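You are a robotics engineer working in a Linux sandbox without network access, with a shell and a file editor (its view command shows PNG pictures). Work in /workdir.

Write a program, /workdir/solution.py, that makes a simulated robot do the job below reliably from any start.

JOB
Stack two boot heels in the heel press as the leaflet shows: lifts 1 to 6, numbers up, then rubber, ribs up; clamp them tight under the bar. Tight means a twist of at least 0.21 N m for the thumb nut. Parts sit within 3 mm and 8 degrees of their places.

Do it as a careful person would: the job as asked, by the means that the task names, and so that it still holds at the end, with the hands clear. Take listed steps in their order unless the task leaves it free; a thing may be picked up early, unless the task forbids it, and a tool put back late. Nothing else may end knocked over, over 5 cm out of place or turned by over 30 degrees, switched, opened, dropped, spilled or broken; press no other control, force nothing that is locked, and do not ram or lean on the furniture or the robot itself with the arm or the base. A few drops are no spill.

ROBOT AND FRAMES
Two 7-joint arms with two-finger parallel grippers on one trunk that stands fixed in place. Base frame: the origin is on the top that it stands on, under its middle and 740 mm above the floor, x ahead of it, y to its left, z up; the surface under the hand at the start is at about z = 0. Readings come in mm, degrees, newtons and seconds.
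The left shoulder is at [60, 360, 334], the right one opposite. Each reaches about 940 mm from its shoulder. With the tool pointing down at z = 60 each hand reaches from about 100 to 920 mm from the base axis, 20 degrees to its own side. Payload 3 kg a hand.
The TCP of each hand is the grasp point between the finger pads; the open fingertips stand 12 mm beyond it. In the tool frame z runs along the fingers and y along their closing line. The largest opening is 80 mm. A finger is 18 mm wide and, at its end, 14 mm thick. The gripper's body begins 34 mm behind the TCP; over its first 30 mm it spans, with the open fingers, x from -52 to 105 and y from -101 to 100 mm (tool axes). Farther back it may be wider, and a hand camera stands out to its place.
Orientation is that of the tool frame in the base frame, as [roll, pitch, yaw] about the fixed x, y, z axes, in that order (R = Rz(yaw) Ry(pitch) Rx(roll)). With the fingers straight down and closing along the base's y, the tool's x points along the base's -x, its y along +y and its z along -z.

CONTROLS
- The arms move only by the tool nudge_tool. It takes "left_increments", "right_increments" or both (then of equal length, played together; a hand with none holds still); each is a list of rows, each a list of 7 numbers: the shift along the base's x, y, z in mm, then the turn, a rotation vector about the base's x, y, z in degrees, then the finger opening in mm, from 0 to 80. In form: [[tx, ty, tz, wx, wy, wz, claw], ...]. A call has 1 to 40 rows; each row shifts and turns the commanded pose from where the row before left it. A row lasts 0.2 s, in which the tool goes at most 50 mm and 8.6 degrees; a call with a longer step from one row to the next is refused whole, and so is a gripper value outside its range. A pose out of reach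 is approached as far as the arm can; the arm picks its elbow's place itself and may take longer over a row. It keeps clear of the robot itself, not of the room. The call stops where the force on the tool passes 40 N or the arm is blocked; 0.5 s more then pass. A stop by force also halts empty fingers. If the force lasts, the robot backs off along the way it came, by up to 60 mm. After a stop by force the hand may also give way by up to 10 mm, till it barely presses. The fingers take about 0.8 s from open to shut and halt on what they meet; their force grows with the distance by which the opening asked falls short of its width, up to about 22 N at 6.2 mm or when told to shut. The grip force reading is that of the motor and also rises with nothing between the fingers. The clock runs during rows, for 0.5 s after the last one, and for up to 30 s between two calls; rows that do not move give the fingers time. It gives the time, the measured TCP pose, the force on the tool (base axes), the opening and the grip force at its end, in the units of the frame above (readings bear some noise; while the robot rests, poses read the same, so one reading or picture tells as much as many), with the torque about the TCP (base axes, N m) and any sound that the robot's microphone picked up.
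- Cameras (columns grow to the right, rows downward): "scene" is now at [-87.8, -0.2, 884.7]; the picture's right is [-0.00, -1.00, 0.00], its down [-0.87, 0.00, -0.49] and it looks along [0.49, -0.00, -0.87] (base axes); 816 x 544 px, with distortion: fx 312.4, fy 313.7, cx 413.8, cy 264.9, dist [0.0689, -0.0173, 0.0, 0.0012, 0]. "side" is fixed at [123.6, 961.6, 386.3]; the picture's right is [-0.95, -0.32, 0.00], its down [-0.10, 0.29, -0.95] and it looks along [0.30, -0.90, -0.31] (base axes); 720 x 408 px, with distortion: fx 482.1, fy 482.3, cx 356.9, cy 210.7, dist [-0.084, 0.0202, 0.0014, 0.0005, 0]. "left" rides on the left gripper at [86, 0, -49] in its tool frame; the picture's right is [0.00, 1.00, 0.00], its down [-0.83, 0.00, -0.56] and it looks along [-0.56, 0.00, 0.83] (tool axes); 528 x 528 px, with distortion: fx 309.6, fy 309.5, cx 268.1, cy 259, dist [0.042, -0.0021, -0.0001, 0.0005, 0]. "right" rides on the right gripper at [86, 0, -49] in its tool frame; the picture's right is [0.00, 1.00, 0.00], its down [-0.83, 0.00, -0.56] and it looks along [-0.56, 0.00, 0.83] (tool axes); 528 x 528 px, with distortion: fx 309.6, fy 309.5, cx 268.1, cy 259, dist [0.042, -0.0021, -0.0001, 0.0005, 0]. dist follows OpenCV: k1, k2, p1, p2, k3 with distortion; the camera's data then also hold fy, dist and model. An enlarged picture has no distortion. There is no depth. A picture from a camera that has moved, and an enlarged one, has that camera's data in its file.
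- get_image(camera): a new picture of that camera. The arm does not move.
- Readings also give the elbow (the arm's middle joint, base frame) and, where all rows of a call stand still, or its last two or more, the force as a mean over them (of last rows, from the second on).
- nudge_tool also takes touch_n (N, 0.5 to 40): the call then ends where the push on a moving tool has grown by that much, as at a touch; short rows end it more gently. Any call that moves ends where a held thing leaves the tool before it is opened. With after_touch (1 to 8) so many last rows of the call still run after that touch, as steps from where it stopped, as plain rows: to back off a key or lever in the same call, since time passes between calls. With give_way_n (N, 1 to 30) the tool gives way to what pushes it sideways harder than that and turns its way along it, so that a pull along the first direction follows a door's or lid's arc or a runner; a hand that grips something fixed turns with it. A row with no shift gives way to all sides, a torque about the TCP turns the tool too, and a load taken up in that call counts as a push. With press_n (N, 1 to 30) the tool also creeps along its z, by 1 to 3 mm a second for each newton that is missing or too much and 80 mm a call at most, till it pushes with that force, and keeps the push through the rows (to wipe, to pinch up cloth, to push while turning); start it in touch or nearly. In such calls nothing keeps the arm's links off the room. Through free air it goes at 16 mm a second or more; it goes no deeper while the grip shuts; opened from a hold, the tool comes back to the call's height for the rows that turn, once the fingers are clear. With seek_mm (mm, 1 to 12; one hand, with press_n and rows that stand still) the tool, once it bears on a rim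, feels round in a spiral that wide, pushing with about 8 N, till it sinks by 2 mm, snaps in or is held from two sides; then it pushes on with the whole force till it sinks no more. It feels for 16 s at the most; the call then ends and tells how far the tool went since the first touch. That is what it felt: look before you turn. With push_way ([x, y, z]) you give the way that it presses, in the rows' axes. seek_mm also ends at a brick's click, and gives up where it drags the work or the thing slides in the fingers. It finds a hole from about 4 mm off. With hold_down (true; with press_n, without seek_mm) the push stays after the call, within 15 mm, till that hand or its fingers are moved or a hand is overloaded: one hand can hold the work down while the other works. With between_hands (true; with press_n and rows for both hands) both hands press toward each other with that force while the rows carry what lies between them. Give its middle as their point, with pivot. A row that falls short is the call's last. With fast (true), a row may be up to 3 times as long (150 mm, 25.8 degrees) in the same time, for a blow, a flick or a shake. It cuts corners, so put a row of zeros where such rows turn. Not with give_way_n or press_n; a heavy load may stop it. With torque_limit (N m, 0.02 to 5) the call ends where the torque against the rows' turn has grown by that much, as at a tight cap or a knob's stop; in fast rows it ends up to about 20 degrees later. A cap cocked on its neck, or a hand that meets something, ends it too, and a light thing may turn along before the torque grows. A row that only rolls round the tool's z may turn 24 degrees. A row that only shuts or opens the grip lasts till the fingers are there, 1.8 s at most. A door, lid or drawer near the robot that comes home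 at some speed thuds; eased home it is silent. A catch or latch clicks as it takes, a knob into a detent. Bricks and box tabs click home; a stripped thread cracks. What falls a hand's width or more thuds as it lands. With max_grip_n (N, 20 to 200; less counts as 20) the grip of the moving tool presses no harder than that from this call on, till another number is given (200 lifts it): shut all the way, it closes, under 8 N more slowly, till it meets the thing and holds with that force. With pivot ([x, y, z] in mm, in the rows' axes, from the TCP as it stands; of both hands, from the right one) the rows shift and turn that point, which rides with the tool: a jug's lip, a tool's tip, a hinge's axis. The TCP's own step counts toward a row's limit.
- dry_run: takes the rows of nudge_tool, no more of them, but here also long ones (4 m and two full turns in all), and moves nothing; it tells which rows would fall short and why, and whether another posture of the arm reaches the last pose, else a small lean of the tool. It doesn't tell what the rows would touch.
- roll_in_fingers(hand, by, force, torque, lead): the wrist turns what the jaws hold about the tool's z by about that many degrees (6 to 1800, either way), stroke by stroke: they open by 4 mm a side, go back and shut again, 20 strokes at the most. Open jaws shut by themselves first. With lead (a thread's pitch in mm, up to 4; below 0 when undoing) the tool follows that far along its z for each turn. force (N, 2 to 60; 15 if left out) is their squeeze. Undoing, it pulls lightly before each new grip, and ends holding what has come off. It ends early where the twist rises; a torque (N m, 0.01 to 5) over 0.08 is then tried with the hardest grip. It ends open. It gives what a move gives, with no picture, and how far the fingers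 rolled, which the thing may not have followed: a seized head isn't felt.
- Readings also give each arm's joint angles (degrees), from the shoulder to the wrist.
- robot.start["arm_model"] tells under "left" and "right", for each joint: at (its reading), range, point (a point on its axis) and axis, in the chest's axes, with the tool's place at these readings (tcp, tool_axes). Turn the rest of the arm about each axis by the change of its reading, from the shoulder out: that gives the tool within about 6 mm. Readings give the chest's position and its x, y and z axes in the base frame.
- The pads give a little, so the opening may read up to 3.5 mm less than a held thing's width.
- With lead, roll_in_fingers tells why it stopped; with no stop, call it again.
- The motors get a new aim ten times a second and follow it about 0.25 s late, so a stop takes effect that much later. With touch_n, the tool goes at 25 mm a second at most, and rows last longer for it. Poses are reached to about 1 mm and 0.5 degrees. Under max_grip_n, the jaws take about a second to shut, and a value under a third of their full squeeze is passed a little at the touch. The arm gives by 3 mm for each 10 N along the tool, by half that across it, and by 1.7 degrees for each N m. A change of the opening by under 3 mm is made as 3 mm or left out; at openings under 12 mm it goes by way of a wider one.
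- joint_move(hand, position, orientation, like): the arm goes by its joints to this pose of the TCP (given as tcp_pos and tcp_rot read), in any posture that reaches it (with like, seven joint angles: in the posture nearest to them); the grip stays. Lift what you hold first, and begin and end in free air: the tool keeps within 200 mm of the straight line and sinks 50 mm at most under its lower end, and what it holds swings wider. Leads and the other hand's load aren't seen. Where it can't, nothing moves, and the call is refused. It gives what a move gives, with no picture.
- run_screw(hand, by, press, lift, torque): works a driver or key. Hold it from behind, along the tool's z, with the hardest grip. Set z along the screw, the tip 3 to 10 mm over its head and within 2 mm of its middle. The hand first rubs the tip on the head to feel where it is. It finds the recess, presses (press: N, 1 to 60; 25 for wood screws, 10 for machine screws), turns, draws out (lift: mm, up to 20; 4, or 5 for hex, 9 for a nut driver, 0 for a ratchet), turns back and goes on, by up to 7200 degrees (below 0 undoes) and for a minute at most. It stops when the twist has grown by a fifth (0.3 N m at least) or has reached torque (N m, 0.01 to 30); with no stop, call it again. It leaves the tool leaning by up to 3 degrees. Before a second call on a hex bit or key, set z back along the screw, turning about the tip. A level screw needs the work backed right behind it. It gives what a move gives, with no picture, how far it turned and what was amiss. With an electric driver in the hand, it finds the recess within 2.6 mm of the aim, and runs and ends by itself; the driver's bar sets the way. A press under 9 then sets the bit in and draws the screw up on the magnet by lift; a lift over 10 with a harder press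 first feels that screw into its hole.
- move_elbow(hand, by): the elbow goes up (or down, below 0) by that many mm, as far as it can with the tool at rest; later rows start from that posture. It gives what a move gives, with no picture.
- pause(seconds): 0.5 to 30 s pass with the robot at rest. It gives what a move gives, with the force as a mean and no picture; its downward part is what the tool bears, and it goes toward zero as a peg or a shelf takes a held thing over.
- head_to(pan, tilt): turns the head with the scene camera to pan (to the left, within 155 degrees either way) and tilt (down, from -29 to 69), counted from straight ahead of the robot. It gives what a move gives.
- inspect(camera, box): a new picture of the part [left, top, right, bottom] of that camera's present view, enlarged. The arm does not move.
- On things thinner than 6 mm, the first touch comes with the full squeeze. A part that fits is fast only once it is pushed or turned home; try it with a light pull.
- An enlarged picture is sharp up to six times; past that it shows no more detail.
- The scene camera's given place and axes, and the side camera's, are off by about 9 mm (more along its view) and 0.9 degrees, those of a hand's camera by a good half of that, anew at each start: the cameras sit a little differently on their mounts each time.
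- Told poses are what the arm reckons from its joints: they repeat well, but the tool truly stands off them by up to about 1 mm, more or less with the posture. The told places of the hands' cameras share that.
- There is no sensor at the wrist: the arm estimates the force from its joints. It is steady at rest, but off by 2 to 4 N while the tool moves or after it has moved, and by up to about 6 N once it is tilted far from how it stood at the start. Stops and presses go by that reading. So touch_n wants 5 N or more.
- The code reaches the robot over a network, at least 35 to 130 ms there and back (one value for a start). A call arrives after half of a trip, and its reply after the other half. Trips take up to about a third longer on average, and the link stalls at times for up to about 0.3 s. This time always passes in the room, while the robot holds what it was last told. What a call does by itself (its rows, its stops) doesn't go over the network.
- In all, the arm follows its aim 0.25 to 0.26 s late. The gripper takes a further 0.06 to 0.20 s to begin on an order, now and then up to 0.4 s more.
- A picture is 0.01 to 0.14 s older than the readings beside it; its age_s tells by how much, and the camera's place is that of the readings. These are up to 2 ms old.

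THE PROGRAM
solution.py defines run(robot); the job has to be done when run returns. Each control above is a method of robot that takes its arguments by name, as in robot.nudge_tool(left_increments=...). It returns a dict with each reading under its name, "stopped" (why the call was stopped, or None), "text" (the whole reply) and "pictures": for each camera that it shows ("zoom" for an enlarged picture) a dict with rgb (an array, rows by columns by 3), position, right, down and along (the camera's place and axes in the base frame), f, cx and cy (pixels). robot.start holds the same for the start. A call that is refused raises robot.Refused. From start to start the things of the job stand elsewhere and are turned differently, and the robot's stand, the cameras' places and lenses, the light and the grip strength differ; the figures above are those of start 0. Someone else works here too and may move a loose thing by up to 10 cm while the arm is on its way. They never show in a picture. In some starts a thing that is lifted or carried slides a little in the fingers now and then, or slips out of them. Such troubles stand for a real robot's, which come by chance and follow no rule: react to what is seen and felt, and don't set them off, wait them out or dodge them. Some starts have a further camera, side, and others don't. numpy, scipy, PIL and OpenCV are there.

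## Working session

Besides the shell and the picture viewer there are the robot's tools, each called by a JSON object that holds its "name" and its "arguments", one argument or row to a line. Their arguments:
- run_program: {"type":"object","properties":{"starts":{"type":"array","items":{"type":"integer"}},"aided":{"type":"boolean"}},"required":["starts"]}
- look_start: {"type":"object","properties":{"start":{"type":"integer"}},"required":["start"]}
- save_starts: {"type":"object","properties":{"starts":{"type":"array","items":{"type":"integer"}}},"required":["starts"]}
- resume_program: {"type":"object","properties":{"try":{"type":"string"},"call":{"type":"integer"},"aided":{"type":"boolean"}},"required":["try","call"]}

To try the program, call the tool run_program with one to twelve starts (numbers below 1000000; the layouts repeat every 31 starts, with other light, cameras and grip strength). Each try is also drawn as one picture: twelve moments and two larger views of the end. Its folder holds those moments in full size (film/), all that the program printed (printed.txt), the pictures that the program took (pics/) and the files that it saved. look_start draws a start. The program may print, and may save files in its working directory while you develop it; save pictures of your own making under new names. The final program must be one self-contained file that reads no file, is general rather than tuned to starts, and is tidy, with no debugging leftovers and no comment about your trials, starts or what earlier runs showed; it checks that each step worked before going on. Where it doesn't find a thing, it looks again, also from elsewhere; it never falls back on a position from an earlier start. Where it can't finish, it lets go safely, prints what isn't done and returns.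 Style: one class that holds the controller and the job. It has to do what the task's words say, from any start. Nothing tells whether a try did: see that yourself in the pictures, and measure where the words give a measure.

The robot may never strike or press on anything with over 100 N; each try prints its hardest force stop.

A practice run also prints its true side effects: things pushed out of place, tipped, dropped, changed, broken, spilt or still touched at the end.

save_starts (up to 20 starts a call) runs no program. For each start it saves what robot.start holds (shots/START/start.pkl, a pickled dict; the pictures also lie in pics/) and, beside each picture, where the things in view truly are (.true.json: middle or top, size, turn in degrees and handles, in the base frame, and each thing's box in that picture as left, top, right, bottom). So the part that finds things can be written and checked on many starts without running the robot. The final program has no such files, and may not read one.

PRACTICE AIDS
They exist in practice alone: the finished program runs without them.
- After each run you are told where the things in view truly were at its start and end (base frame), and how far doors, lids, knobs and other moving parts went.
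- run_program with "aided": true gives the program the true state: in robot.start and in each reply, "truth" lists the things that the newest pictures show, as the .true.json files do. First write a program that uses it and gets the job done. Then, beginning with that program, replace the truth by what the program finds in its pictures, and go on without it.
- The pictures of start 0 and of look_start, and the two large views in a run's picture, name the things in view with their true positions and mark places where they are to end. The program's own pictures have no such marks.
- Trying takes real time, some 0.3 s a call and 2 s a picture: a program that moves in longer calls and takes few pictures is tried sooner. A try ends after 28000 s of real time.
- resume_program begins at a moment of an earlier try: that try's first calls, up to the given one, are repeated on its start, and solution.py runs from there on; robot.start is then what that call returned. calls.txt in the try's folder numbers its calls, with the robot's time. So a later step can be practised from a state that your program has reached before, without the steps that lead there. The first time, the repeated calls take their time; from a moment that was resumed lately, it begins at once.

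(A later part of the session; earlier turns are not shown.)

```bash
cd /workdir/dev; cat src/z_dev.py build.py lib.py brief.sh pt.sh plan_test.py why.py show2.py; ls /workdir/runs
```

```text
# ============================================================================ development only
import pickle, time, traceback, base64, os
np.set_printoptions(precision=2, suppress=True, linewidth=200)
LOG, NOTES, COUNT = [], [], [0]
def say(*a):
    NOTES.append(f"[{COUNT[0]}] " + " ".join(f"{x:.2f}" if isinstance(x, float) else str(x) for x in a))
def checkpoint(job):
    state = {k: v for k, v in job.__dict__.items() if k not in ("robot", "now", "prepare")}
    state["now"] = {k: v for k, v in job.now.items() if k not in ("pictures", "text", "truth")}
    pickle.dump((COUNT[0], state), open(f"state_{len(job.placed):02d}.pkl", "wb"))
    say("checkpoint", len(job.placed))
_fit = fit
def fit(shot, kind, guess, spread, blockers=(), reach=3.0):
    f = _fit(shot, kind, guess, spread, blockers, reach)
    d = inv(guess) @ f.frame
    LOG[shot.index]["fits"].append(dict(kind=kind, guess=guess, spread=spread, frame=f.frame, seen=f.seen, match=f.match, holes=f.holes, blockers=blockers))
    say(f"  fit#{shot.index} {kind} at", f.frame[:3, 3].round(1), "d", np.r_[d[:3, 3], turn_of(d)].round(1), f"seen {f.seen:.2f} match {f.match:.2f} holes {f.holes:.2f}")
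    return f
_look = HeelPressJob.look
def look(self, camera, centre=None, radius=None):
    shot = _look(self, camera, centre, radius); shot.index = len(LOG)
    LOG.append(dict(call=COUNT[0], cam=camera, eye=shot.eye, focal=shot.focal, centre=shot.centre, spheres=shot.spheres, fits=[],
                    png=cv2.imencode(".png", shot.image.astype(np.uint8))[1], state={k: v for k, v in self.now.items() if k not in ("pictures", "text", "truth")}))
    return shot
HeelPressJob.look = look
class Spy:
    def __init__(self, robot):
        self.robot, self.start, self.Refused = robot, robot.start, robot.Refused
    def __getattr__(self, name):
        def go(**k):
            COUNT[0] += 1
            try:
                r = getattr(self.robot, name)(**k)
            except self.Refused as e:
                say("  REFUSED", name, np.round(k.get("like", 0)), str(e)[:200]); raise
            if name not in ("inspect", "dry_run", "get_image"):
                h = k.get("hand") or ("left" if "left_increments" in k else "right")
                extra = np.round(np.subtract(r[h + "_joint angles"], k["like"])) if "like" in k else ""
                say("   ", name[:5], h[0], f"t{r['time']:.0f}", np.round(r[h + "_tcp_pos"], 1), "q", np.round(r[h + "_joint angles"]).astype(int), extra, "F", np.round(r[h + "_contact_force"], 1), "w", r[h + "_gripper_width"], r["stopped"] or "",
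                    *[f"{x}: {r[x]}" for x in r if "sound" in x or "heard" in x])
            return r
        return go
def run(robot):
    t = time.time()
    try:
        if RESUME:
            job = HeelPressJob.__new__(HeelPressJob)
            COUNT[0], state = pickle.loads(base64.b64decode(RESUME)); job.__dict__.update(state)
            job.robot = Spy(robot); job.now.update(robot.start)
        else:
            job = HeelPressJob(Spy(robot))
        (EXPERIMENT or HeelPressJob.run)(job)
        print("placed", len(job.placed))
    except Exception:
        print(traceback.format_exc()[-900:])
    finally:
        open("notes.txt", "w").write("\n".join(NOTES) + "\n"); pickle.dump(LOG, open("log.pkl", "wb"))
        print("calls", COUNT[0], "pictures", len(LOG), "real", round(time.time() - t))
EXPERIMENT = None
"""build.py final | dev [state.pkl|-] [experiment.py]"""
import sys,base64,pickle
s=open('/workdir/dev/src/a_head.py').read()+open('/workdir/dev/src/b_job.py').read()
if sys.argv[1]=='final':
    s=''.join(l for l in s.splitlines(True) if not l.rstrip().endswith('#DEV'))
else:
    s+=open('/workdir/dev/src/z_dev.py').read()
    st=sys.argv[2] if len(sys.argv)>2 and sys.argv[2]!='-' else None
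    s+=f"RESUME = {base64.b64encode(open(st,'rb').read())!r}\n" if st else "RESUME = None\n"
    if st: print('resume at call',pickle.load(open(st,'rb'))[0])
    if len(sys.argv)>3: s+=open(sys.argv[3]).read()
compile(s,'x','exec'); open('/workdir/solution.py','w').write(s)
import sys,pickle,time,json,glob
exec(compile(open('/workdir/dev/src/a_head.py').read()+open('/workdir/dev/src/b_job.py').read(),'/workdir/dev/main.py','exec'))
from mont import mont
np.set_printoptions(precision=2,suppress=True,linewidth=170)
def tool_of(st,h):
    T=np.eye(4); T[:3,:3]=Rotation.from_euler('xyz',st[h+'_tcp_rot'],degrees=True).as_matrix(); T[:3,3]=st[h+'_tcp_pos']; return T
def mkshot(e,mount=np.eye(4)):
    p=e['pic']; st=e['state']; eye=np.eye(4); eye[:3]=np.c_[p['right'],p['down'],p['along'],p['position']]
    U,_,V=np.linalg.svd(eye[:3,:3]); eye[:3,:3]=U@V
    eye=eye@mount; S=[]
    for h in HANDS:
        g=gripper_spheres(st[h+'_gripper_width'])
        if h==e['cam']: g=g[len(HAND_SPHERES):]; S.append(np.c_[carry(tool_of(st,h),g[:,1:4]),g[:,4]])
        else: g=np.r_[ARM_SPHERES,g]; S.append(np.c_[arm_spheres(h,np.array(st[h+'_joint angles']),g),g[:,4]])
    im=p['rgb'].astype(np.float32)
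    return Record(eye=eye,focal=p['f'],centre=np.array([p['cx'],p['cy']]),image=im,slopes=slopes(im,1.0),spheres=np.concatenate(S))
def xyy(T): return np.r_[T[:3,3],turn_of(T)]
def draw(shot,items,k=2,blockers=(),gain=1.5):
    im=cv2.resize(np.clip(shot.image*gain,0,255).astype(np.uint8),None,fx=k,fy=k,interpolation=cv2.INTER_CUBIC)
    for kind,T in items:
        l,s=edges(kind,carry(inv(T),shot.eye[None,:3,3])); P=carry(T,l[:,0]); v=visible(shot,P,blockers); uv=project(shot,P)[0]
        for q,so,vi in zip(uv,s,v):
            if abs(q).max()<3000: cv2.circle(im,tuple(np.round(((q+.5)*k-.5)*16).astype(int)),16,[(255,0,0),(255,255,0),(0,255,255),(255,0,255)][so] if vi else (0,0,255),-1,cv2.LINE_AA,4)
    return im

def truth(s):
    out=[]
    for f in sorted(glob.glob(f'/workdir/shots/{s}/pics/*.true.json')):
      for t in json.load(open(f))['things']:
        n=t['name']; k={'heel press':'press','rubber top piece':'rubber','clamp bar':'bar','thumb nut':'nut'}.get(n)
        if n=='heel lift': k=HEEL[round((62-t['size'][1])/3)]
        T=pose((*t['centre'][:2],0),(0,0,t['yaw']))
        if k and not any(k==a and norm(T-b)<5 for a,b in out): out.append((k,T))
    return out
class Fake:
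    class Refused(Exception): pass
    def __init__(s,n): s.start=pickle.load(open(f'/workdir/shots/{n}/start.pkl','rb'))
def say(*a): pass
def logshot(e):
    im=cv2.imdecode(e['png'],1).astype(np.float32)
    return Record(eye=e['eye'],focal=e['focal'],centre=e['centre'],image=im,slopes=slopes(im,1.0),spheres=e['spheres'])
def load(run): return pickle.load(open(glob.glob(f'/workdir/runs/{run}*/log.pkl')[0],'rb'))
# one-line digest of each try of a run
for d in /workdir/runs/$1*; do echo "== $(basename $d) $(tail -1 $d/printed.txt)"; python3 - $d <<'PY'
import sys,re
o=[]
for l in open(sys.argv[1]+'/notes.txt'):
    w=l.split()
    if len(w)<2: continue
    if w[1]=='plan':
        m=re.search(r'\] (left|right) ([\d.]+) \d (direct)?',l); o.append(f" {w[3] if w[2]=='lift' else w[2][0].upper()}{m[1][0]}{float(m[2]):.0f}{'' if m[3] else '>'}")
    elif w[1]=='thread': o.append('.')
    elif w[1]=='strokes': o.append(f" S{w[3][0]}{w[6]}")
    elif w[1]=='twist': o.append('!' if float(w[4])>0.23 else '')
    elif w[1]=='TROUBLE': o.append(f"\n   {w[0]} {' '.join(w[2:])[:130]}\n")
    elif w[1]=='REFUSED': o.append(' REF')
print(''.join(o))
PY
done
export OMP_NUM_THREADS=1 OPENBLAS_NUM_THREADS=1
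(python3 plan_test.py "list($1)[::2]" > /tmp/a.txt &  python3 plan_test.py "list($1)[1::2]" > /tmp/b.txt; wait); cat /tmp/a.txt /tmp/b.txt | sort -n
from why import *
for n in eval(sys.argv[1]):
    job=setup(n); t=time.time(); o=[]
    for seat in job.seats:
        th=[x for x in job.loose if x.kind==seat.kind]
        if not th: o.append('--'); job.placed.append(seat); continue
        th=max(th,key=lambda x:seat.side*(inv(job.press)@x.frame)[0,3]); txt=''
        try:
            for k in range(3):
                p=job.plan(th,seat); txt+=f"{p.hand[0]}{p.cost:.0f}"+('' if p.grip.sure else '*')
                if seat.kind=='bar': txt+=f"@{p.grip.tool[0,3]:.0f}"
                if not p.relay: break
                txt+='>'; th.frame=p.put.low@inv(p.grip.tool)
        except RuntimeError: txt+=f'NO:{seat.kind[-1] if seat.kind[0]=="l" else seat.kind}({th.frame[0,3]:.0f},{th.frame[1,3]:.0f})'
        o.append(txt); job.loose=[x for x in job.loose if x is not th]; job.placed.append(seat)
    for seat in job.seats[-2:]:
        try: p=job.plan_strokes(seat); o.append(f"S{p.way.hand[0]}{p.sweep}/{p.cost:.0f}")
        except RuntimeError: o.append('S-NO')
    print(n,job.press[:2,3].astype(int),' '.join(o),f'{time.time()-t:.0f}s',flush=True)
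from lib import *
LEAF=pickle.load(open('/workdir/dev/leaf.pkl','rb')); NUTS=pickle.load(open('/workdir/dev/nuts.pkl','rb'))
def setup(n):
    job=HeelPressJob(Fake(n)); T=truth(n); job.press=[f for k,f in T if k=='press'][0]
    job.loose=[Record(kind=k,frame=f) for k,f in T if k not in('press','nut')]
    N=list(NUTS[n]); N+= [N[0]+(55,10,0)]*(2-len(N))
    job.loose+=[Record(kind='nut',frame=pose(p)) for p in N]
    job.leaflet=LEAF[n]
    return job
def gapparts(job,hand,joints):
    self=job
    spheres = np.r_[ARM_SPHERES, HAND_SPHERES[WRIST_SPHERES]]
    centres, links, radii = arm_spheres(hand, joints, spheres), spheres[:, 0], spheres[:, 4]
    near, far = np.nonzero((links[:, None] <= 1) & (links >= 4) | (links[:, None] <= 3) & (links == 7))
    own = norm(centres[:, near] - centres[:, far], axis=2) - radii[near] - radii[far]
    mast = np.hypot(centres[..., 0] + 10, centres[..., 1]) - radii - 45
    apart=np.max([(norm(centres[:, :, None] - other, axis=3) - radii[:, None] - radii).min((1,2)) for other in arm_spheres(OTHER[hand], PARKED, spheres)],0)
    upper = (links >= 2) & (links < 7)
    room = gaps(self.fixtures() + [box((0, 0, 0), (2000, 2000, 20))], centres[:, upper], radii[upper])
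    return np.c_[own.min(1), mast.min(1), apart - 8, room - 10]
def diag(job,hand,tool):
    j=solve_joints(hand,tool)
    if not len(j): return 'noIK'
    G=gapparts(job,hand,j); s=job.strain(hand,j).min(1); i=s.argmin() if s.min()<99 else G.min(1).argmax()
    return f"s{s[i]:.0f} {'omar'[G[i].argmin()]}{G[i].min():.0f}"
if __name__=='__main__':
    n=int(sys.argv[1]); job=setup(n); x,y=map(float,sys.argv[2:4]); print(xyy(job.press),job.leaflet[:3,3])
    th=min(job.loose,key=lambda t:norm(t.frame[:2,3]-(x,y))); print(th.kind,xyy(th.frame))
    seat=[s for s in seats() if s.kind==th.kind and (s.side*(inv(job.press)@th.frame)[0,3]>=0 if th.kind!='nut' else s.side<0)][0]
    for s in seats():
        if s.kind==th.kind: break
        job.placed.append(s); job.loose=[t for t in job.loose if t.kind!=s.kind]
    boxes=job.fixtures()+job.things(th)
    for g in GRIPS[th.kind]:
        t=g.tool; yaw=round(np.degrees(np.arctan2(-t[0,1],t[1,1]))); lean=round(np.degrees(np.arcsin(t[2,0]))); o=f'{yaw:4d}{lean:4d}'
        for sym in SYMMETRY[th.kind][:6:(2 if th.kind=='nut' else 1)]:
          for nm,F in [x for x in (('pick',th.frame),('put',job.press@seat.frame)) if x[0]==sys.argv[4]]:
            low=F@pose(turn=sym*UP)@g.tool; hs=np.arange(0,CRUISE-low[2,3],3.)
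            sl=UP if nm=='put' else low[:3,2]/low[2,2]
            bs=[b for b in boxes if carry(b.frame,b.half[None]*UP)[0,2]>F[2,3]+3]
            c=np.array([job.hand_gap(pose(np.outer(hs,sl))@low,g.width+ROOM,[b]) for b in bs]); stop=hs[c.min(0)<2.5].max(initial=-3)+3
            o+=f"  {nm} gap{c.min():4.0f} b{c.min(1).argmin():<2d} stop{stop:3.0f} L {diag(job,'left',low):9s}{diag(job,'left',pose(hs[-1]*sl)@low):9s} R {diag(job,'right',low):9s}{diag(job,'right',pose(hs[-1]*sl)@low):9s}|"
        if not (sys.argv[4]=='pick' and o.count('noIK')>=2 and 'sinf' not in o and ' s' not in o.replace(' stop','')): print(o,g.width.round(),t[:2,3].round())
"""show2.py cols size RUN:idx,idx ... [plain]"""
from lib import *
cols,size=int(sys.argv[1]),int(sys.argv[2]); plain='plain' in sys.argv; ims=[]; names=[]
for a in sys.argv[3:]:
    if ':' not in a: continue
    r,ix=a.split(':'); L=pickle.load(open(f'/workdir/runs/{r[:3]}_start{r[4:]}/log.pkl','rb'))
    for i in map(int,ix.split(',')):
        s=logshot(L[i]); last={}
        for f in L[i]['fits']: last[f['kind']]=f['frame']
        ims.append(draw(s,[] if plain else list(last.items()),k=1 if size<600 else 2,gain=min(2,200/np.percentile(s.image,90)))); names.append(f'{r[4:]}:{i}')
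mont(ims,'/tmp/m.png',cols,size,names)
003_start0
004_start0
005_start0
006_start0
007_start0
008_start0
008_start1
008_start10
008_start11
008_start18
008_start2
008_start22
008_start24
008_start29
008_start30
008_start4
008_start5
009_start0
010_start0
011_start0
012_start0
013_start0
014_start0
015_start0
016_start0
017_start0
018_start0
019_start0
020_start0
021_start0
022_start0
023_start0
024_start0
025_start0
026_start0
027_start0
028_start0
029_start10
029_start11
029_start17
029_start5
```

```bash
cd /workdir/dev; bash brief.sh 029 | cut -c1-200 | awk 'NF' | uniq -c -f1 | head -120; nproc
```

```text
      1 == 029_start10 calls 244 pictures 126 real 541
      3    [10] no clear way for the right arm
      1  1r6. 1l9
      1    [80] the lift 1 is no longer where it lay
      1  1l12
      1    [98] the lift 1 is no longer where it lay
      1  1l13
      1    [116] the lift 1 is no longer where it lay
      1  1l14
      1    [134] the lift 1 is no longer where it lay
      1  1l17
      1    [152] the lift 1 is no longer where it lay
      1  1l5>
      1    [170] the lift 1 is no longer where it lay
      1  1l5>
      1    [188] the lift 1 is no longer where it lay
      1  1l18
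      1    [206] the lift 1 is no longer where it lay
      1  1l5>
      1    [224] the lift 1 is no longer where it lay
      1  1l19
      1    [242] the lift 1 is no longer where it lay
      1 == 029_start11 calls 1040 pictures 252 real 2216
      2    [4] the right arm was stopped: stopped (right hand): the force on the tool passed its limit at 40 N (the readings are from after the s
      1    [25] no clear way for the right arm
      1  1r4. 1r25> 1r2. 2l10....
      1    [153] the lift 2 does not go on
      1  2r13
      1    [169] no clear way for the right arm
      1  2l14....
      1    [208] the lift 2 does not go on
      1    [209] no clear way for the left arm
      1  2l14
      1    [230] the lift 2 is no longer where it lay
      1  2l5. 2r3
      1    [262] no clear way for the right arm
      1  2r4....
      1    [304] the lift 2 does not go on
      1  2l4. 3l3. 3l4. 4l2. 4r20> 4r3....
      1    [443] the lift 4 does not go on
      1  4l3. 5l2. 5r2. 6r2. 6r1. Rl2
      1    [559] the rubber is no longer where it lay
      1  Rr3. Rr2> Rr1. Br0> Br1. Nr1. Nr0. Sr120 Sr120 Sr120 Sr120 Sr120!! Sr120!! Sr120!! Sr120!!
      1    [1038] no clear way for the right arm
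      1 == 029_start17 calls 898 pictures 283 real 1515
      1  1r5....
      1    [76] the lift 1 does not go on
      1  1r9.. 1l10. 2r4. 2l5. 3r2. 3l1> 3r2. 4r3
      1    [240] a finger met something beside the lift 4
      1  4l6. 4l5. 5l2> 5r3. 5l6. 6r4....
      1    [373] the lift 6 does not go on
      1  6r8....
      1    [420] the lift 6 does not go on
      1  6r0> 6r3. 6l1> 6r2. Rr9
      1    [508] the rubber is no longer where it lay
      1  Rl0>
      1    [523] the rubber is no longer where it lay
      1  Rr0> Rr3. Rl3>
      1    [570] the rubber is no longer where it lay
      1  Rl8>
      1    [582] the rubber is no longer where it lay
      1  Rr9> Rr3. Br17 REF
      1    [644] the right hand did not get there (out of reach)
      1  Br23 REF
      1    [677] the right hand did not get there (out of reach)
      1  REF REF Br27
      1    [711] the right hand did not get there (out of reach)
      1  Br32
      1    [734] a finger met something beside the bar
      1  Br37
      1    [749] the bar is no longer where it lay
      1  Br32
      1    [775] the right hand did not get there (out of reach)
      1  REF REF REF REF
      1    [781] joint_move was refused: it found no way there; nothing moved
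      1  REF REF Br38 REF
      1    [818] the right hand did not get there (out of reach)
      1  REF REF REF Br43 REF
      1    [854] the right hand did not get there (out of reach)
      1  REF Br48 REF
      1    [888] the right hand did not get there (out of reach)
      1 == 029_start5 calls 623 pictures 195 real 1158
      1  1r2. 1r15>
      1    [66] a finger met something beside the lift 1
      1  1l17> 1l2. 2l3. 2l1. 3l2. 3l2. 4l2. 4r10. 5r3. 5r2. 6r2. 6r3. Rl2. Rl2. Br1....
      1    [372] the bar does not go on
      1  Br0....
      1    [422] the bar does not go on
      1  Br2....
      1    [474] the bar does not go on
      1  Bl3.. Nl3. Nr1. Sr120
      1    [569] the right hand did not get there (stopped in row 9 (right hand): the force on the tool passed its limit at 42 N (the readings are 
      1  Sr120
      1    [576] the nut is not on its stud
      1  Sr104
      1    [581] the nut is not on its stud
      1  Sr100
      1    [586] the nut is not on its stud
      1  Sr100
      1    [592] the nut is not on its stud
      1  Sr90
      1    [598] the nut is not on its stud
      1  Sr80
      1    [603] the nut is not on its stud
      1  Sl120
      1    [611] the nut is not on its stud
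      1  Sl120
      1    [616] the nut is not on its stud
      1  Sl120
      1    [621] the nut is not on its stud
2
```

```bash
cd /workdir/runs; awk -F'[][]' '$2>=55 && $2<=78' 029_start17/notes.txt | cut -c1-190
```

```text
[55]     nudge r t97 [215.2 270.   81.1] q [ 60  39  14 103  16  42  72]  F [ 0.9 -0.7 -0.6] w 55.90 
[56]     nudge r t101 [215.2 269.9  61.9] q [ 60  41  14 102  16  40  72]  F [ 1.8 -0.8 -1.4] w 55.90 
[57]     nudge r t103 [215.2 269.9  61.9] q [ 60  41  14 102  16  40  72]  F [ 1.7 -0.8 -1.3] w 55.90 
[58]   fit#20 lift 1 at [215.8 270.8  45.9] d [ 0.1 -0.   0.1  0.1 -0.1 -0. ] seen 0.95 match 0.92 holes 0.77
[58] thread [ 0.25 -0.31 31.57] 0.92 21.00
[59]     nudge r t104 [216.2 270.9  86.8] q [ 59  39  14 102  17  43  73]  F [ 1.6 -0.4 -1.2] w 55.90 
[60]   fit#21 lift 1 at [216.5 271.4  70.7] d [ 0.5 -0.2  0.1  0.2 -0.   0. ] seen 0.96 match 0.90 holes 0.92
[60]   fit#21 press at [221.4 312.8   0.1] d [ 0.3  0.1 -0.   0.  -0.   0.1] seen 0.60 match 0.92 holes 0.00
[61]     nudge r t106 [215.8 270.7  81.2] q [ 59  39  14 102  17  42  73]  F [ 1.1  0.5 -0.6] w 55.90 
[62]     nudge r t110 [215.7 270.5  57.6] q [ 60  42  14 102  16  40  72]  F [0.9 0.3 0. ] w 55.90 
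[63]     nudge r t112 [215.7 270.5  57.6] q [ 60  42  14 102  16  40  72]  F [0.9 0.4 0.1] w 55.90 
[64]   fit#22 lift 1 at [216.3 271.6  41.6] d [-0.6  0.2  0.1 -0.   0.  -0.1] seen 0.95 match 0.91 holes 0.77
[64] thread [-0.18 -0.33 27.36] 0.91 21.00
[65]     nudge r t114 [216.7 268.8  86.8] q [ 59  38  15 103  17  42  72]  F [ 2.2  0.4 -0.7] w 55.90 
[66]   fit#23 lift 1 at [217.4 270.1  70.6] d [-0.7  0.4 -0.1 -0.   0.  -0.1] seen 0.95 match 0.89 holes 0.92
[66]   fit#23 press at [221.5 313.1   0.2] d [-0.3  0.1  0.1  0.   0.   0. ] seen 0.61 match 0.90 holes 0.00
[67]     nudge r t115 [216.3 268.7  81.1] q [ 59  39  15 103  17  42  72]  F [ 1.9 -0.3 -0.1] w 55.90 
[68]     nudge r t119 [216.3 269.4  54.1] q [ 59  42  15 102  17  39  71]  F [ 0.6  3.5 -0.4] w 55.90 
[69]     nudge r t120 [216.3 269.4  54. ] q [ 59  42  15 102  17  39  71]  F [ 0.5  3.6 -0.5] w 55.90 
[70]   fit#24 lift 1 at [217.  270.5  38. ] d [ 0.2 -0.   0.2 -0.  -0.1 -0. ] seen 0.95 match 0.91 holes 0.65
[70] thread [-0.96  0.65 23.6 ] 0.91 21.00
[71]     nudge r t122 [216.6 271.1  89.1] q [ 59  38  15 103  17  42  72]  F [-0.3  0.7 -0.9] w 55.90 
[72]   fit#25 lift 1 at [217.1 272.2  73.1] d [ 0.3 -0.2  0.2  0.  -0.  -0. ] seen 0.95 match 0.91 holes 0.92
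[72]   fit#25 press at [221.4 313.    0.2] d [ 0.1 -0.2  0.   0.  -0.  -0.1] seen 0.59 match 0.93 holes 0.00
[73]     nudge r t124 [216.3 270.8  83.3] q [ 59  39  15 103  17  42  72]  F [ 1.  -0.9 -0.3] w 55.90 
[74]     nudge r t128 [215.9 270.9  57. ] q [ 59  42  15 102  17  40  71]  F [ 0.8 -3.6 -0.5] w 55.90 
[75]     nudge r t129 [215.9 270.9  56.9] q [ 59  42  15 102  17  40  71]  F [ 0.8 -3.5 -0.6] w 55.90 
[76]   fit#26 lift 1 at [216.5 271.9  41. ] d [ 0.1  0.1  0.1 -0.1 -0.  -0. ] seen 0.95 match 0.91 holes 0.69
[76] thread [ 0.29 -0.1  26.66] 0.91 21.00
[76] TROUBLE the lift 1 does not go on
[77]     nudge r t132 [216.6 271.4 135. ] q [ 58  34  15 103  17  47  74]  F [ 1.4 -0.9 -1. ] w 55.90 
[78]     joint r t134 [510.   37.8 133.1] q [ 40  32  -2 100  12  65  24] [-1. -0.  1.  0. -1. -1.  1.] F [ 0.5  1.2 -0.7] w 55.90 
```

```bash
cd /workdir/runs; awk -F'[][]' '$2>=40 && $2<=55' 029_start17/notes.txt | cut -c1-190; awk -F'[][]' '$2>=79 && $2<=130' 029_start17/notes.txt | grep -v "fit#" | cut -c1-160
```

```text
[40]   fit#16 lift 2 at [243.  513.3   0. ] d [ 0.7 -1.6  0.   0.   0.  -3.5] seen 0.92 match 0.81 holes 0.00
[40]   fit#16 lift 4 at [242.9 513.4  -0. ] d [ 1.7 -0.  -0.  -0.   0.  -3.4] seen 0.98 match 0.99 holes 1.00
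[40]   fit#16 lift 6 at [239.1 514.2   0. ] d [-1.7  0.1  0.  -0.  -0.  -3.1] seen 1.00 match 0.49 holes 0.00
[40]   fit#16 lift 1 at [139.  549.4  -0. ] d [ 1.5 -0.9 -0.   0.   0.  -3.2] seen 1.00 match 0.87 holes 1.00
[40]   fit#16 lift 3 at [136.7 552.8   0. ] d [-2.1  0.5  0.  -0.  -0.  -2.9] seen 1.00 match 0.52 holes 0.04
[40]   fit#16 lift 5 at [150.6 552.1   0. ] d [ 0.8 -0.   0.  -0.  -0.   1.1] seen 1.00 match 0.42 holes 0.23
[40]   fit#16 lift 1 at [328.4 594.7   0. ] d [-2.1 -1.   0.   0.  -0.  -2.3] seen 0.47 match 0.40 holes 0.00
[40]   fit#16 lift 3 at [331.9 599.7  -0. ] d [-3.1  2.5 -0.   0.  -0.   8.1] seen 0.50 match 0.56 holes 0.50
[40]   fit#16 lift 5 at [331.  601.4   0. ] d [-2.   2.3  0.   0.  -0.   5.9] seen 0.51 match 0.95 holes 1.00
[40] plan lift 1 1 [468.61  31.31] right 4.91 2 direct [-16.  16.  89.] [ 0. -0.]
[41]     joint l t76 [310.7 766.6 281. ] q [  8 -11 -68 130   1  62 -21] [-2.  1.  2.  0.  1.  0. -1.] F [ 1.1  1.1 -1.1] w 80.00 
[42]     joint r t80 [516.6 -99.4 346. ] q [ 15  -3  19 119 -15  67   0] [-11.  -0.  11.   0.   0.  -0.  -0.] F [-1.5 -1.1 -1.6] w 80.00 
[43]     joint r t81 [510.4  37.8 132.3] q [ 40  33  -2 100  12  66  24] [-1.  0.  1. -0. -0.  0.  0.] F [ 0.5 -0.1 -1.2] w 80.00 
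[44]     nudge r t83 [484.8  33.6  61. ] q [ 41  37  -1 106  13  55  23]  F [ 0.  -0.6 -1.5] w 65.00 
[45]   fit#17 lift 1 at [469.  32.   0.] d [-0.6  0.5  0.   0.  -0.   1.6] seen 1.00 match 1.00 holes 1.00
[46]     nudge r t85 [475.8  33.1  35.7] q [ 41  39   0 106  14  52  23]  F [ 1.7 -0.7 -0.4] w 65.00 
[47]     nudge r t87 [468.6  32.1  16.2] q [ 41  41   0 107  14  50  22]  F [-0.1 -0.2 -1.4] w 65.00 
[48]     nudge r t88 [468.6  32.1  16.3] q [ 41  41   0 107  14  50  22]  F [-0.2 -0.2 -1.3] w 55.90 
[49]     nudge r t91 [511.9  37.6 135.5] q [ 40  33  -1 100  12  65  24]  F [ 1.3 -0.9 -1.9] w 55.90 
[50]     joint r t93 [215.7 271.3 134.5] q [ 59  34  15 103  16  47  74] [-0. -0.  0.  0. -0. -0.  0.] F [ 0.6 -0.1 -2.2] w 55.90 
[51]     nudge r t94 [216.  270.9 134.3] q [ 59  34  15 103  16  47  74]  F [ 0.7 -0.2 -2. ] w 55.90 
[52]   fit#18 lift 1 at [216.5 271.8 118.2] d [-1.1 -0.1  0.2  0.1 -0.   0.2] seen 0.95 match 0.92 holes 0.92
[52]   fit#18 press at [221.1 312.8   0. ] d [ 0.1 -0.2  0.   0.  -0.  -0. ] seen 0.71 match 0.95 holes 0.00
[53]     nudge r t95 [215.1 269.8  87.5] q [ 60  38  14 103  16  42  73]  F [ 1.5 -0.5 -1.1] w 55.90 
[54]   fit#19 lift 1 at [215.8 270.8  71.3] d [-0.2  0.1 -0.1  0.  -0.   0.2] seen 0.95 match 0.88 holes 0.92
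[54]   fit#19 press at [221.4 313.1   0.2] d [-0.3  0.2  0.1  0.   0.  -0.1] seen 0.60 match 0.93 holes 0.00
[55]     nudge r t97 [215.2 270.   81.1] q [ 60  39  14 103  16  42  72]  F [ 0.9 -0.7 -0.6] w 55.90 
[79]     nudge r t137 [479.3  32.5  45.7] q [ 41  38   0 106  13  54  23]  F [-0.5  0.  -0.3] w 55.90 
[80]     nudge r t139 [468.3  30.8  16.3] q [ 41  41   0 107  14  50  22]  F [ 0.8 -0.3 -1.1] w 55.90 
[81]     nudge r t140 [468.5  30.9  15.9] q [ 41  41   0 107  14  50  22]  F [-0.2 -1.  -1. ] w 64.90 
[82]     nudge r t143 [511.4  37.7 134.4] q [ 39  33  -1 100  11  66  24]  F [ 1.4  0.8 -1.2] w 64.90 
[84]     joint r t146 [ 585.4 -116.7  473.7] q [  2  -8  24 112  -7  58  18] [ 1. -0. -1.  0. -0. -0.  0.] F [-0.4 -0.6  0.8] w 64.90 
[85]     joint r t149 [ 297.4 -778.4  340. ] q [-78 -12  18 130  -1  62 -20] [ 2.  0. -2.  0. -1. -0.  0.] F [ 0.1  0.2 -0.8] w 64.90 
[92] plan lift 1 1 [468.38  31.15] right 9.34 2 direct [-16.  16.  89.] [ 0. -0.]
[93]     joint r t164 [ 559.9 -126.1  425.2] q [ 24  -9  -1 119  10  58  15] [-2.  0.  1. -0.  0.  0. -0.] F [ 1.  -1.3  1.1] w 64.90 
[94]     joint r t166 [510.5  37.7 132.4] q [ 36  33   3 100   9  65  25] [-2.  0.  3. -0. -2.  0.  1.] F [-0.3 -1.3 -0.8] w 64.90 
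[95]     nudge r t167 [484.2  33.   60.5] q [ 38  37   2 106  11  55  24]  F [-0.4  0.2 -1.1] w 64.90 
[97]     nudge r t169 [476.5  32.6  36. ] q [ 39  39   2 106  11  52  23]  F [ 1.5  0.2 -0.3] w 64.90 
[98]     nudge r t171 [469.3  31.3  15.8] q [ 39  41   2 107  12  50  23]  F [ 1.4 -0.5 -0.9] w 64.90 
[99]     nudge r t173 [469.3  31.2  15.7] q [ 39  41   2 107  12  50  23]  F [ 1.3 -0.5 -0.8] w 56.00 
[100]     nudge r t176 [512.6  37.8 135. ] q [ 37  33   2 100  10  66  24]  F [ 1.8  0.6 -2.4] w 56.00 
[101]     joint r t177 [216.2 271.  134.9] q [ 60  34  14 103  17  47  74] [-0.  0. -0.  0. -0.  0.  0.] F [ 1.7 -0.5 -0.2] w 56.00 
[102]     nudge r t178 [216.2 271.  134.8] q [ 60  34  14 103  16  47  74]  F [1.3 0.  0.3] w 56.00 
[104]     nudge r t180 [216.4 270.   86.6] q [ 60  39  14 102  16  43  72]  F [ 1.2 -0.2 -0.6] w 56.00 
[106]     nudge r t182 [216.6 269.9  81.1] q [ 60  39  14 103  17  42  72]  F [ 0.6 -0.1 -1.3] w 56.00 
[107]     nudge r t186 [216.5 270.   54.6] q [ 60  42  14 102  17  40  71]  F [ 1.3 -1.1 -0.7] w 56.00 
[108]     nudge r t187 [216.5 270.   54.6] q [ 60  42  14 102  17  40  71]  F [ 1.3 -1.  -0.6] w 56.00 
[109] thread [-0.17 -0.23 25.08] 0.95 21.00
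[110]     nudge r t189 [216.6 269.6  86.6] q [ 60  39  14 102  17  43  72]  F [ 1.4  0.4 -1.2] w 56.00 
[112]     nudge r t190 [216.6 269.4  80.8] q [ 60  39  14 102  17  43  72]  F [ 0.  -1.5 -0.6] w 56.00 
[113]     nudge r t194 [216.8 270.   52.7] q [ 60  43  14 101  17  40  71]  F [ 1.   0.1 -0.4] w 56.00 
[114] thread [-0.13  0.06 23.  ] 0.94 21.00
[115]     nudge r t195 [216.8 270.   52.7] q [ 60  43  14 101  17  40  71]  F [ 1.   0.3 -0.1] w 65.00 
[116]     nudge r t198 [217.2 270.2 137.9] q [ 59  33  15 103  17  48  74]  F [ 1.   0.1 -1.2] w 65.00 
[117] seated lift 1 [-0.19  0.09  0.01] [ 1.1   0.47 -0.55] 0.96 0.85
[117] checkpoint 1
[117] plan lift 1 -1 [138.98 549.39] left 9.65 0 direct [-39.  39.  84.] [ 0. -0.]
[118]     joint r t201 [ 604.9 -288.3  409.8] q [ 11  -6  -2 116  -4  63  32] [ 5.  0. -5. -0. -1.  0.  0.] F [ 0.6 -0.2  1.3] w 65.00 
[119]     joint r t204 [ 297.5 -778.2  340.1] q [-75 -12  15 130  -1  62 -19] [ 5.  0. -5.  0. -1. -0.  1.] F [ 0.6 -0.5  0.6] w 65.00 
[120]     joint l t206 [276.3 526.2 132.9] q [ -7   4 -15 151 -24  72 -14] [ 1.  0. -1.  0.  0. -0.  0.] F [2.1 2.1 0.8] w 80.00 
[121]     nudge l t208 [191.9 540.5  61.2] q [-12  11 -20 161 -34  54 -10]  F [2.7 1.8 0. ] w 65.00 
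[123]     nudge l t210 [162.7 547.8  36.1] q [-14  17 -23 163 -40  47  -8]  F [3.  1.7 1.2] w 65.00 
[124]     nudge l t212 [139.4 551.9  15.7] q [-15  22 -25 163 -44  41  -5]  F [3.  1.  0.9] w 65.00 
[125]     nudge l t214 [139.5 551.8  15.7] q [-15  22 -25 163 -44  41  -5]  F [3.  1.  1.1] w 56.30 
[126]     nudge l t218 [279.7 529.2 135.5] q [ -8   4 -15 150 -24  73 -14]  F [ 1.6  2.3 -0.2] w 56.30 
[127]     joint l t219 [348.1 394.2 135.6] q [  2  -3  -4 154 -11  61  -9] [-2.  0.  2. -0.  0.  0. -0.] F [1.5 2.4 0.4] w 56.30 
[128]     joint l t220 [236.3 352.5 132.2] q [  7  -5   0 163  -5  72  -2] [-4.  0.  4. -0.  0.  0. -0.] F [2.6 2.1 0.7] w 56.30 
[129]     nudge l t221 [236.3 352.5 132.1] q [  7  -5   0 163  -5  72  -2]  F [2.4 2.1 0.4] w 56.30 
```

```bash
cd /workdir/runs/029_start17; ls | head -30; sed -n 55,58p calls.txt | cut -c1-400; cd /workdir/dev; python3 show2.py 3 520 029_17:19,20,22 plain
```

```text
calls.txt
film
film.png
log.pkl
notes.txt
pics
printed.txt
solution.py
state_00.pkl
state_01.pkl
state_02.pkl
state_03.pkl
state_04.pkl
state_05.pkl
state_06.pkl
state_07.pkl
state_08.pkl
state_09.pkl
state_10.pkl
state_11.pkl
state_12.pkl
state_13.pkl
state_14.pkl
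55 96.8 s nudge_tool
56 100.8 s nudge_tool
57 103.0 s nudge_tool
58 103.1 s inspect
```

View /tmp/m.png

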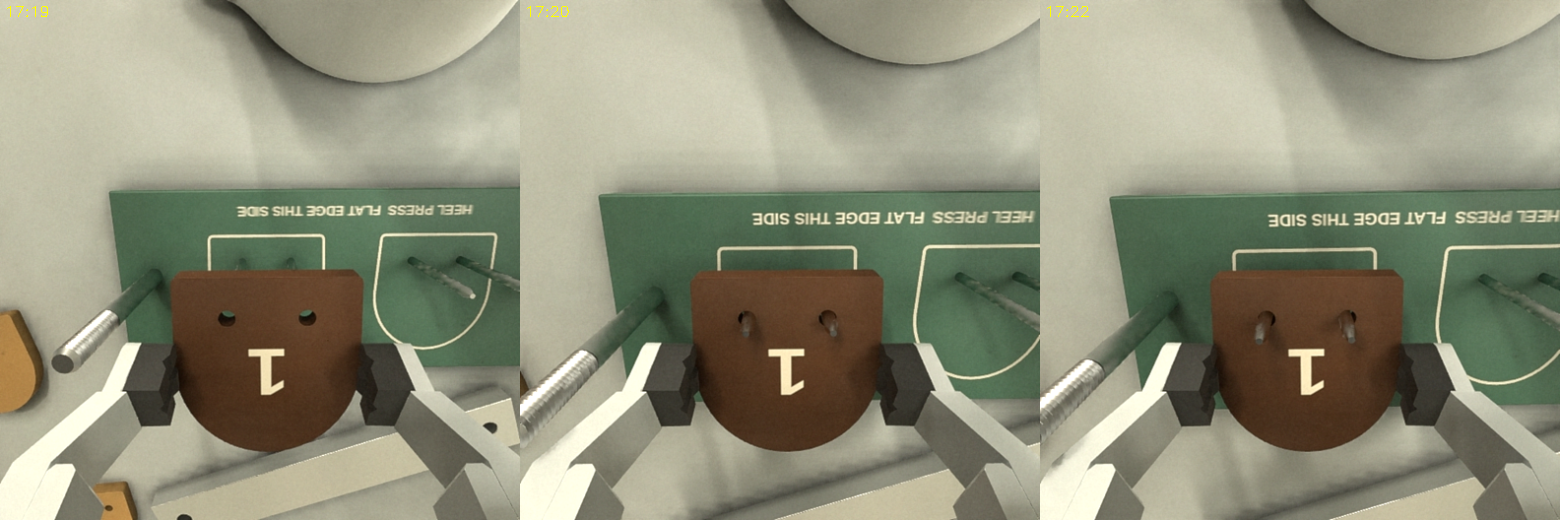

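```bash
cd /workdir/runs; for s in 17 11 5; do echo == $s; grep -E "^\[[0-9]+\] (plan|thread|seated|TROUBLE)" 029_start$s/notes.txt | awk '/plan/{printf "\n%s", $0; next} /thread/{sub(/^\[[0-9]+\] thread/,""); printf "\n      T%s", $0; next} /seated/{sub(/^\[[0-9]+\] seated (lift .|rubber|bar|nut)/,""); printf "  S%s", $0; next} {printf "  !!"}' | sed 's/  */ /g' | awk '/plan/{p=$0; next} {if(p!=""){split(p,a,"direct"); split(a[1],b," "); printf "\n%s %s%s %s %s", b[1],b[3],b[4],b[5], a[2]; p=""} printf " |%s", $0}' | cut -c1-260; done
```

```text
== 17
 |
[40] lift1 1  [-16. 16. 89.] [ 0. -0.] | T [ 0.25 -0.31 31.57] 0.92 21.00 | T [-0.18 -0.33 27.36] 0.91 21.00 | T [-0.96 0.65 23.6 ] 0.91 21.00 | T [ 0.29 -0.1 26.66] 0.91 21.00 !!
[92] lift1 1  [-16. 16. 89.] [ 0. -0.] | T [-0.17 -0.23 25.08] 0.95 21.00 | T [-0.13 0.06 23. ] 0.94 21.00 S [-0.19 0.09 0.01] [ 1.1 0.47 -0.55] 0.96 0.85
[117] lift1 -1  [-39. 39. 84.] [ 0. -0.] | T [ 0.18 -0.22 0.49] 0.93 0.00 S [ 0.44 -0.35 -0.13] [0.47 0.06 0.03] 0.99 0.77
[138] lift2 1  [-31. 31. 86.] [ 0.01 -0. ] | T [-0.28 -0.13 0.78] 0.96 0.00 S [ 0.08 -0.27 1.16] [ 0.62 0.25 -0.01] 0.98 0.73
[158] lift2 -1  [-31. 31. 86.] [ 0.01 -0. ] | T [-0.37 0.04 0.62] 0.96 0.00 S [-0.1 -0.09 0.24] [ 0.12 -0.11 0.06] 1.00 0.77
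[178] lift3 1  [-24. 24. 88.] [ 0.01 -0. ] | T [0.09 0.38 1.21] 0.92 0.00 S [0.12 0.24 0.94] [ 0.21 -0.19 0.02] 0.92 0.65
[214] lift3 -1  [-24. 24. 88.] [ 0.01 -0. ] | T [-0.29 0.64 1.33] 0.91 0.00 S [-0.04 -0.12 1.64] [-0.13 0.42 0.27] 0.98 0.69
[250] lift4 1  [-31. 31. 86.] [-0. 0.] | T [-0.05 0.45 0.68] 0.98 0.00 S [-0.03 0.52 0.47] [ 0.24 0.26 -0.09] 1.00 0.85
[269] lift4 -1  [-39. 39. 84.] [-0. 0.] | T [-0.05 0.29 0.31] 0.95 0.00 S [ 0.38 -0.1 0.3 ] [-0.14 -0.13 -0.15] 0.99 0.92
[300] lift5 1  [-24. 24. 88.] [ 0. -0.] | T [0.03 0.41 0.3 ] 0.94 0.00 S [-0.3 0.23 0.8 ] [ 1.02 -0.51 -0.52] 0.94 0.81
[321] lift5 -1  [-31. 31. 86.] [ 0. -0.] | T [-0.24 -0.57 0.68] 0.94 0.00 S [-0.13 -0.74 4.39] [ 0.39 -0.4 0.71] 0.90 0.73
[341] lift6 1  [-16. 16. 89.] [ 0.01 -0. ] | T [ 0.04 0.06 10.54] 0.91 0.00 | T [ 0.34 -0.28 10.35] 0.96 0.00 | T [-0.43 0.04 10.6 ] 0.93 0.00 | T [-0.09 -0.35 10.69] 0.96 0.00 !!
[389] lift6 1  [-16. 16. 89.] [ 0.01 -0. ] | T [ 0.02 -0.06 9.71] 0.96 0.00 | T [-0.11 -0.06 9.82] 0.94 0.00 | T [-0.11 0.25 10.47] 0.95 0.00 | T [0.33 0. 9.77] 0.94 0.00 !!
[450] lift6 1  [-31. 31. 86.] [ 0.01 -0. ] | T [-0.51 0.34 0.63] 0.97 0.00 S [-0.25 0.24 0.4 ] [ 0.04 -0.01 -0.55] 0.95 1.00
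[483] lift6 -1  [-24. 24. 88.] [ 0.01 -0. ] | T [-0.53 0.17 0.14] 0.93 0.00 S [-0.53 0.13 0.21] [ 1.19 -0.03 0.08] 0.98 1.00
[547] rubber1 [359.46  [-31. 31. 86.] [ 0.01 -0. ] | T [-0.3 0.25 0.29] 0.85 0.00 S [-0.44 0.4 -2.17] [ 0.49 -0.42 -0.35] 0.99 1.00
[605] rubber-1 [359.61  [-24. 24. 88.] [ 0.01 -0. ] | T [-0.21 0.25 0.15] 0.92 0.00 S [-0.06 -1.33 0.48] [ 2.11 0.21 -0.01] 0.97 0.69
== 11
 | !! !! !!
[66] lift1 1  [-16. 16. 89.] [ 0. -0.] | T [-0.19 0.84 21.34] 0.90 21.00 S [-0.36 -0.3 0.66] [ 1.43 0.27 -0.04] 1.00 0.85
[99] lift1 -1  [-24. 24. 88.] [ 0. -0.] | T [-0.11 0.03 0.5 ] 0.96 0.00 S [-0.24 0.18 0.01] [0.96 0.24 0.09] 0.99 0.69
[117] lift2 1  [ 0. 30. 0.] [ 0. -0.01] | T [ 0.54 0.42 33.11] 0.98 18.00 | T [ 0.49 0.38 33.13] 0.98 18.00 | T [-0.07 -0.3 32.83] 0.97 18.00 | T [-0.63 -0.7 39.82] 0.95 18.00 !!
[176] lift2 1  [ 16. -0. 179.] [-0. -0.01] | T [-0.09 0.5 0.28] 0.62 0.00 | T [0.16 0.34 0.67] 0.62 0.00 | T [-0.47 0.02 0.6 ] 0.64 0.00 | T [0.44 0.17 0.66] 0.62 0.00 !! !!
[240] lift2 1  [-16. 16. 89.] [ 0.01 -0. ] | T [ 0.66 0.62 18.4 ] 0.94 18.00 S [-0.01 -0.46 0.57] [-0.31 0.06 0.33] 1.00 0.81
[269] lift2 -1  [-31. 0. 177.] [-0. -0.01] | T [ 0.99 -0.08 26.79] 0.95 3.00 | T [-1.02 -0.16 41.03] 0.88 3.00 | T [-0.31 0.53 26.61] 0.94 3.00 | T [ 0.46 -0.28 40.75] 0.89 3.00 !!
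[322] lift2 -1  [-24. 24. 88.] [ 0.01 -0. ] | T [-0.1 -0. 0.87] 0.95 0.00 S [-0.09 -0.17 1.33] [-0.24 0.07 0.07] 0.99 0.69
[340] lift3 1  [-31. 31. 86.] [ 0.01 -0. ] | T [0.06 0.3 1.31] 0.93 0.00 S [-0.22 0.13 1.08] [-0.09 0.03 0.47] 0.97 0.69
[359] lift3 -1  [ 0. 30. 0.] [ 0. -0.01] | T [-0.08 0.01 0.84] 0.95 0.00 S [-0.57 0.12 0.91] [-0.26 1.05 0.14] 0.97 0.81
[377] lift4 1  [-16. 16. 89.] [-0. 0.] | T [-0.2 -0.04 5.96] 0.92 6.00 S [-0.2 0.55 0.15] [-0.36 0.23 0.2 ] 0.99 0.69
[411] lift4 -1  [-31. 0. 177.] [-0. -0.] | T [-1.25 0.32 26.69] 0.95 0.00 | T [ 1.22 0.5 11.91] 0.94 0.00 | T [-0.12 -0.28 11.92] 0.97 0.00 | T [-0.66 0.26 26.51] 0.94 0.00 !!
[459] lift4 -1  [-24. 24. 88.] [-0. 0.] | T [ 0.89 -0.01 1.01] 0.96 0.00 S [0.47 0.36 0.04] [1.41 0.19 0.02] 1.00 0.77
[478] lift5 1  [-16. 16. 89.] [ 0. -0.] | T [ 0.02 -0.24 -0.01] 0.95 0.00 S [-0.38 -1.28 1.94] [ 1.72 -1.04 -0.02] 1.00 0.54
[496] lift5 -1  [-16. 16. 89.] [ 0. -0.] | T [ 0.55 -0.34 0.54] 0.93 0.00 S [ 0.36 -1.65 3.32] [ 1.47 -0.44 0.4 ] 1.00 0.23
[517] lift6 1  [-16. 16. 89.] [ 0.01 -0. ] | T [-0.02 -0.05 -0.05] 0.97 0.00 S [-0.5 0.24 0.26] [-0.59 -0.17 0.15] 0.99 1.00
[535] lift6 -1  [-16. 16. 89.] [ 0.01 -0. ] | T [0.01 0.06 0.61] 0.97 0.00 S [-0.35 0.39 0.34] [-0.3 -0.38 -0.18] 0.99 1.00
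[569] rubber1 [  [-24. 24. 88.] [ 0.01 -0. ] | T [0.31 0.47 0.66] 0.95 0.00 S [-0.13 -0.43 -1.34] [ 1.17 0.14 -1.16] 0.99 0.92
[602] rubber-1 [  [-16. 16. 89.] [ 0.01 -0. ] | T [0.1 0.04 0.09] 0.96 0.00 S [ 0.09 -1.45 0.77] [1.76 0.28 0.14] 0.93 0.69
[629] bar0 [  [ 0. 20. 0.] [-4. 0.] | T [-0.49 -0.3 0.35] 0.98 0.00 S [-0.05 0.34 -0.54] [-0.04 0.24 0.06] 0.96 0.62
[648] nut1 [440.24  [ 0. 15. 0.] [0. 0.] | T [-0.48 -0.42 7.34] 0.95 0.00 S [ 0.06 0.07 -0.11] [ 0.57 0.41 -0. ] 0.90 1.00
[667] nut-1 [385.44  [0. 0. 0.] [0. 0.] | T [-0.05 0.2 6.51] 0.84 0.00 S [ 0.32 -0.04 -0.37] [-0.01 -0.21 0. ] 1.00 1.00 !!
== 5
 |
[42] lift1 1  [-24. 24. 88.] [ 0. -0.] | T [-0.05 0.51 -0.39] 0.96 0.00 S [-0.48 0.4 -0.42] [ 1.78 -0.26 -0.03] 0.98 0.62
[90] lift1 -1  [-24. 24. 88.] [ 0. -0.] | T [-0.54 0.46 -0.21] 0.92 0.00 S [-0.29 0.27 -0.08] [ 1.04 -0.01 0.09] 0.97 0.77
[108] lift2 1  [-31. 31. 86.] [ 0.01 -0. ] | T [-0.44 0.43 0.61] 0.95 0.00 S [-0.05 -0.74 2.54] [ 2.96 -0.17 0.08] 0.98 0.23
[126] lift2 -1  [-24. 24. 88.] [ 0.01 -0. ] | T [-0.27 0.2 0.4 ] 0.94 0.00 S [0.17 0.25 0.74] [ 0.51 -0.28 0.56] 0.96 0.81
[144] lift3 1  [-24. 24. 88.] [ 0.01 -0. ] | T [0.21 0.02 1.31] 0.94 0.00 S [-0.07 -1.2 3.46] [ 2.71 -0.45 0.15] 0.97 0.54
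[162] lift3 -1  [-24. 24. 88.] [ 0.01 -0. ] | T [-0.06 0.4 0.69] 0.93 0.00 S [ 0.03 -1.41 4.22] [ 3.72 -0.09 0.32] 0.99 0.15
[180] lift4 1  [-24. 24. 88.] [-0. 0.] | T [-0.25 0.26 0.31] 0.97 0.00 S [-0.14 0.31 0.77] [ 1.45 -0.27 0.06] 0.99 0.69
[198] lift4 -1  [-20. -20. -88.] [-0. -0.] | T [-0.45 0.07 4.04] 0.81 3.00 S [-0.23 0.08 0.04] [-0.17 -0.14 0.55] 0.88 0.88
[221] lift5 1  [-16. 16. 89.] [ 0. -0.] | T [0.05 0.3 0.51] 0.99 0.00 S [ 0.19 -1.51 3.18] [0.79 1.18 0.4 ] 0.93 0.31
[239] lift5 -1  [ 0. 20. 0.] [ 0. -0.] | T [-0.02 0.14 0.33] 0.88 0.00 S [-0.15 -0.01 0.28] [ 0.38 0.44 -0.07] 0.97 0.77
[258] lift6 1  [-16. 16. 89.] [ 0.01 -0. ] | T [-0.07 0.36 0.18] 0.95 0.00 S [-0.18 -1.05 1.48] [3.09 0.12 0.03] 0.98 0.31
[276] lift6 -1  [ 0. 20. 0.] [ 0. -0.01] | T [-0.52 0.31 0.33] 0.86 0.00 S [-0.22 0.24 0.25] [-0.11 0.05 0.14] 0.99 1.00
[295] rubber1 [  [-16. 16. 89.] [ 0.01 -0. ] | T [0. 0.38 0.88] 0.99 0.00 S [ 0.11 -1.85 1.01] [-3.35 0.18 0.16] 0.96 0.04
[316] rubber-1 [422.08  [-24. 24. 88.] [ 0.01 -0. ] | T [ 0.41 -0.01 0.3 ] 0.93 0.00 S [-0.47 0.24 -2.3 ] [1.08 0.03 0.22] 0.97 1.00
[334] bar0 [364.73  [ 0. 20. 0.] [-4. 0.] | T [-0.26 -0.08 3.58] 1.00 0.00 | T [-0.22 -0.5 4.35] 0.99 0.00 | T [ 0.42 -0.1 6.62] 0.48 0.00 | T [-0.98 0.11 26.19] 0.93 0.00 !!
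[388] bar0 [364.32  [ 0. 20. 0.] [-4. 0.] | T [-0.81 -0.13 4.2 ] 0.95 0.00 | T [-0.53 -0.09 3.49] 0.97 0.00 | T [-0.24 -0.4 3.03] 0.95 0.00 | T [-0.44 0.45 26.33] 0.98 0.00 !!
[438] bar0 [363.55  [ 0. 20. 0.] [-16. 0.] | T [ 0.39 -0.23 4.35] 0.97 0.00 | T [0.05 0.1 4.51] 1.00 0.00 | T [-0.21 -0.21 4.46] 0.99 0.00 | T [-0.64 0.04 26.66] 0.98 0.00 !!
[490] bar0 [363.18  [ 0. 30. 0.] [-4. 0.] | T [-0.27 -0. 3.8 ] 0.97 0.00 | T [0.1 0.23 2.72] 0.88 0.00 S [0.04 0.17 3.49] [-0.67 -3.79 -0.04] 0.99 0.69
[518] nut1 [432.21  [ 0. 30. 0.] [0. 0.] | T [0.48 0.32 6.35] 0.81 0.00 S [-0.05 0.36 -0.39] [-0. -0.09 -0. ] 0.80 0.85
[536] nut-1 [500.96  [0. 0. 0.] [0. 0.] | T [-0.07 0. 7.06] 0.86 0.00 S [ 0.25 -0.21 -0.2 ] [ 0.17 -0.28 0. ] 0.97 0.77 !! !! !! !! !! !! !! !! !! !!
```

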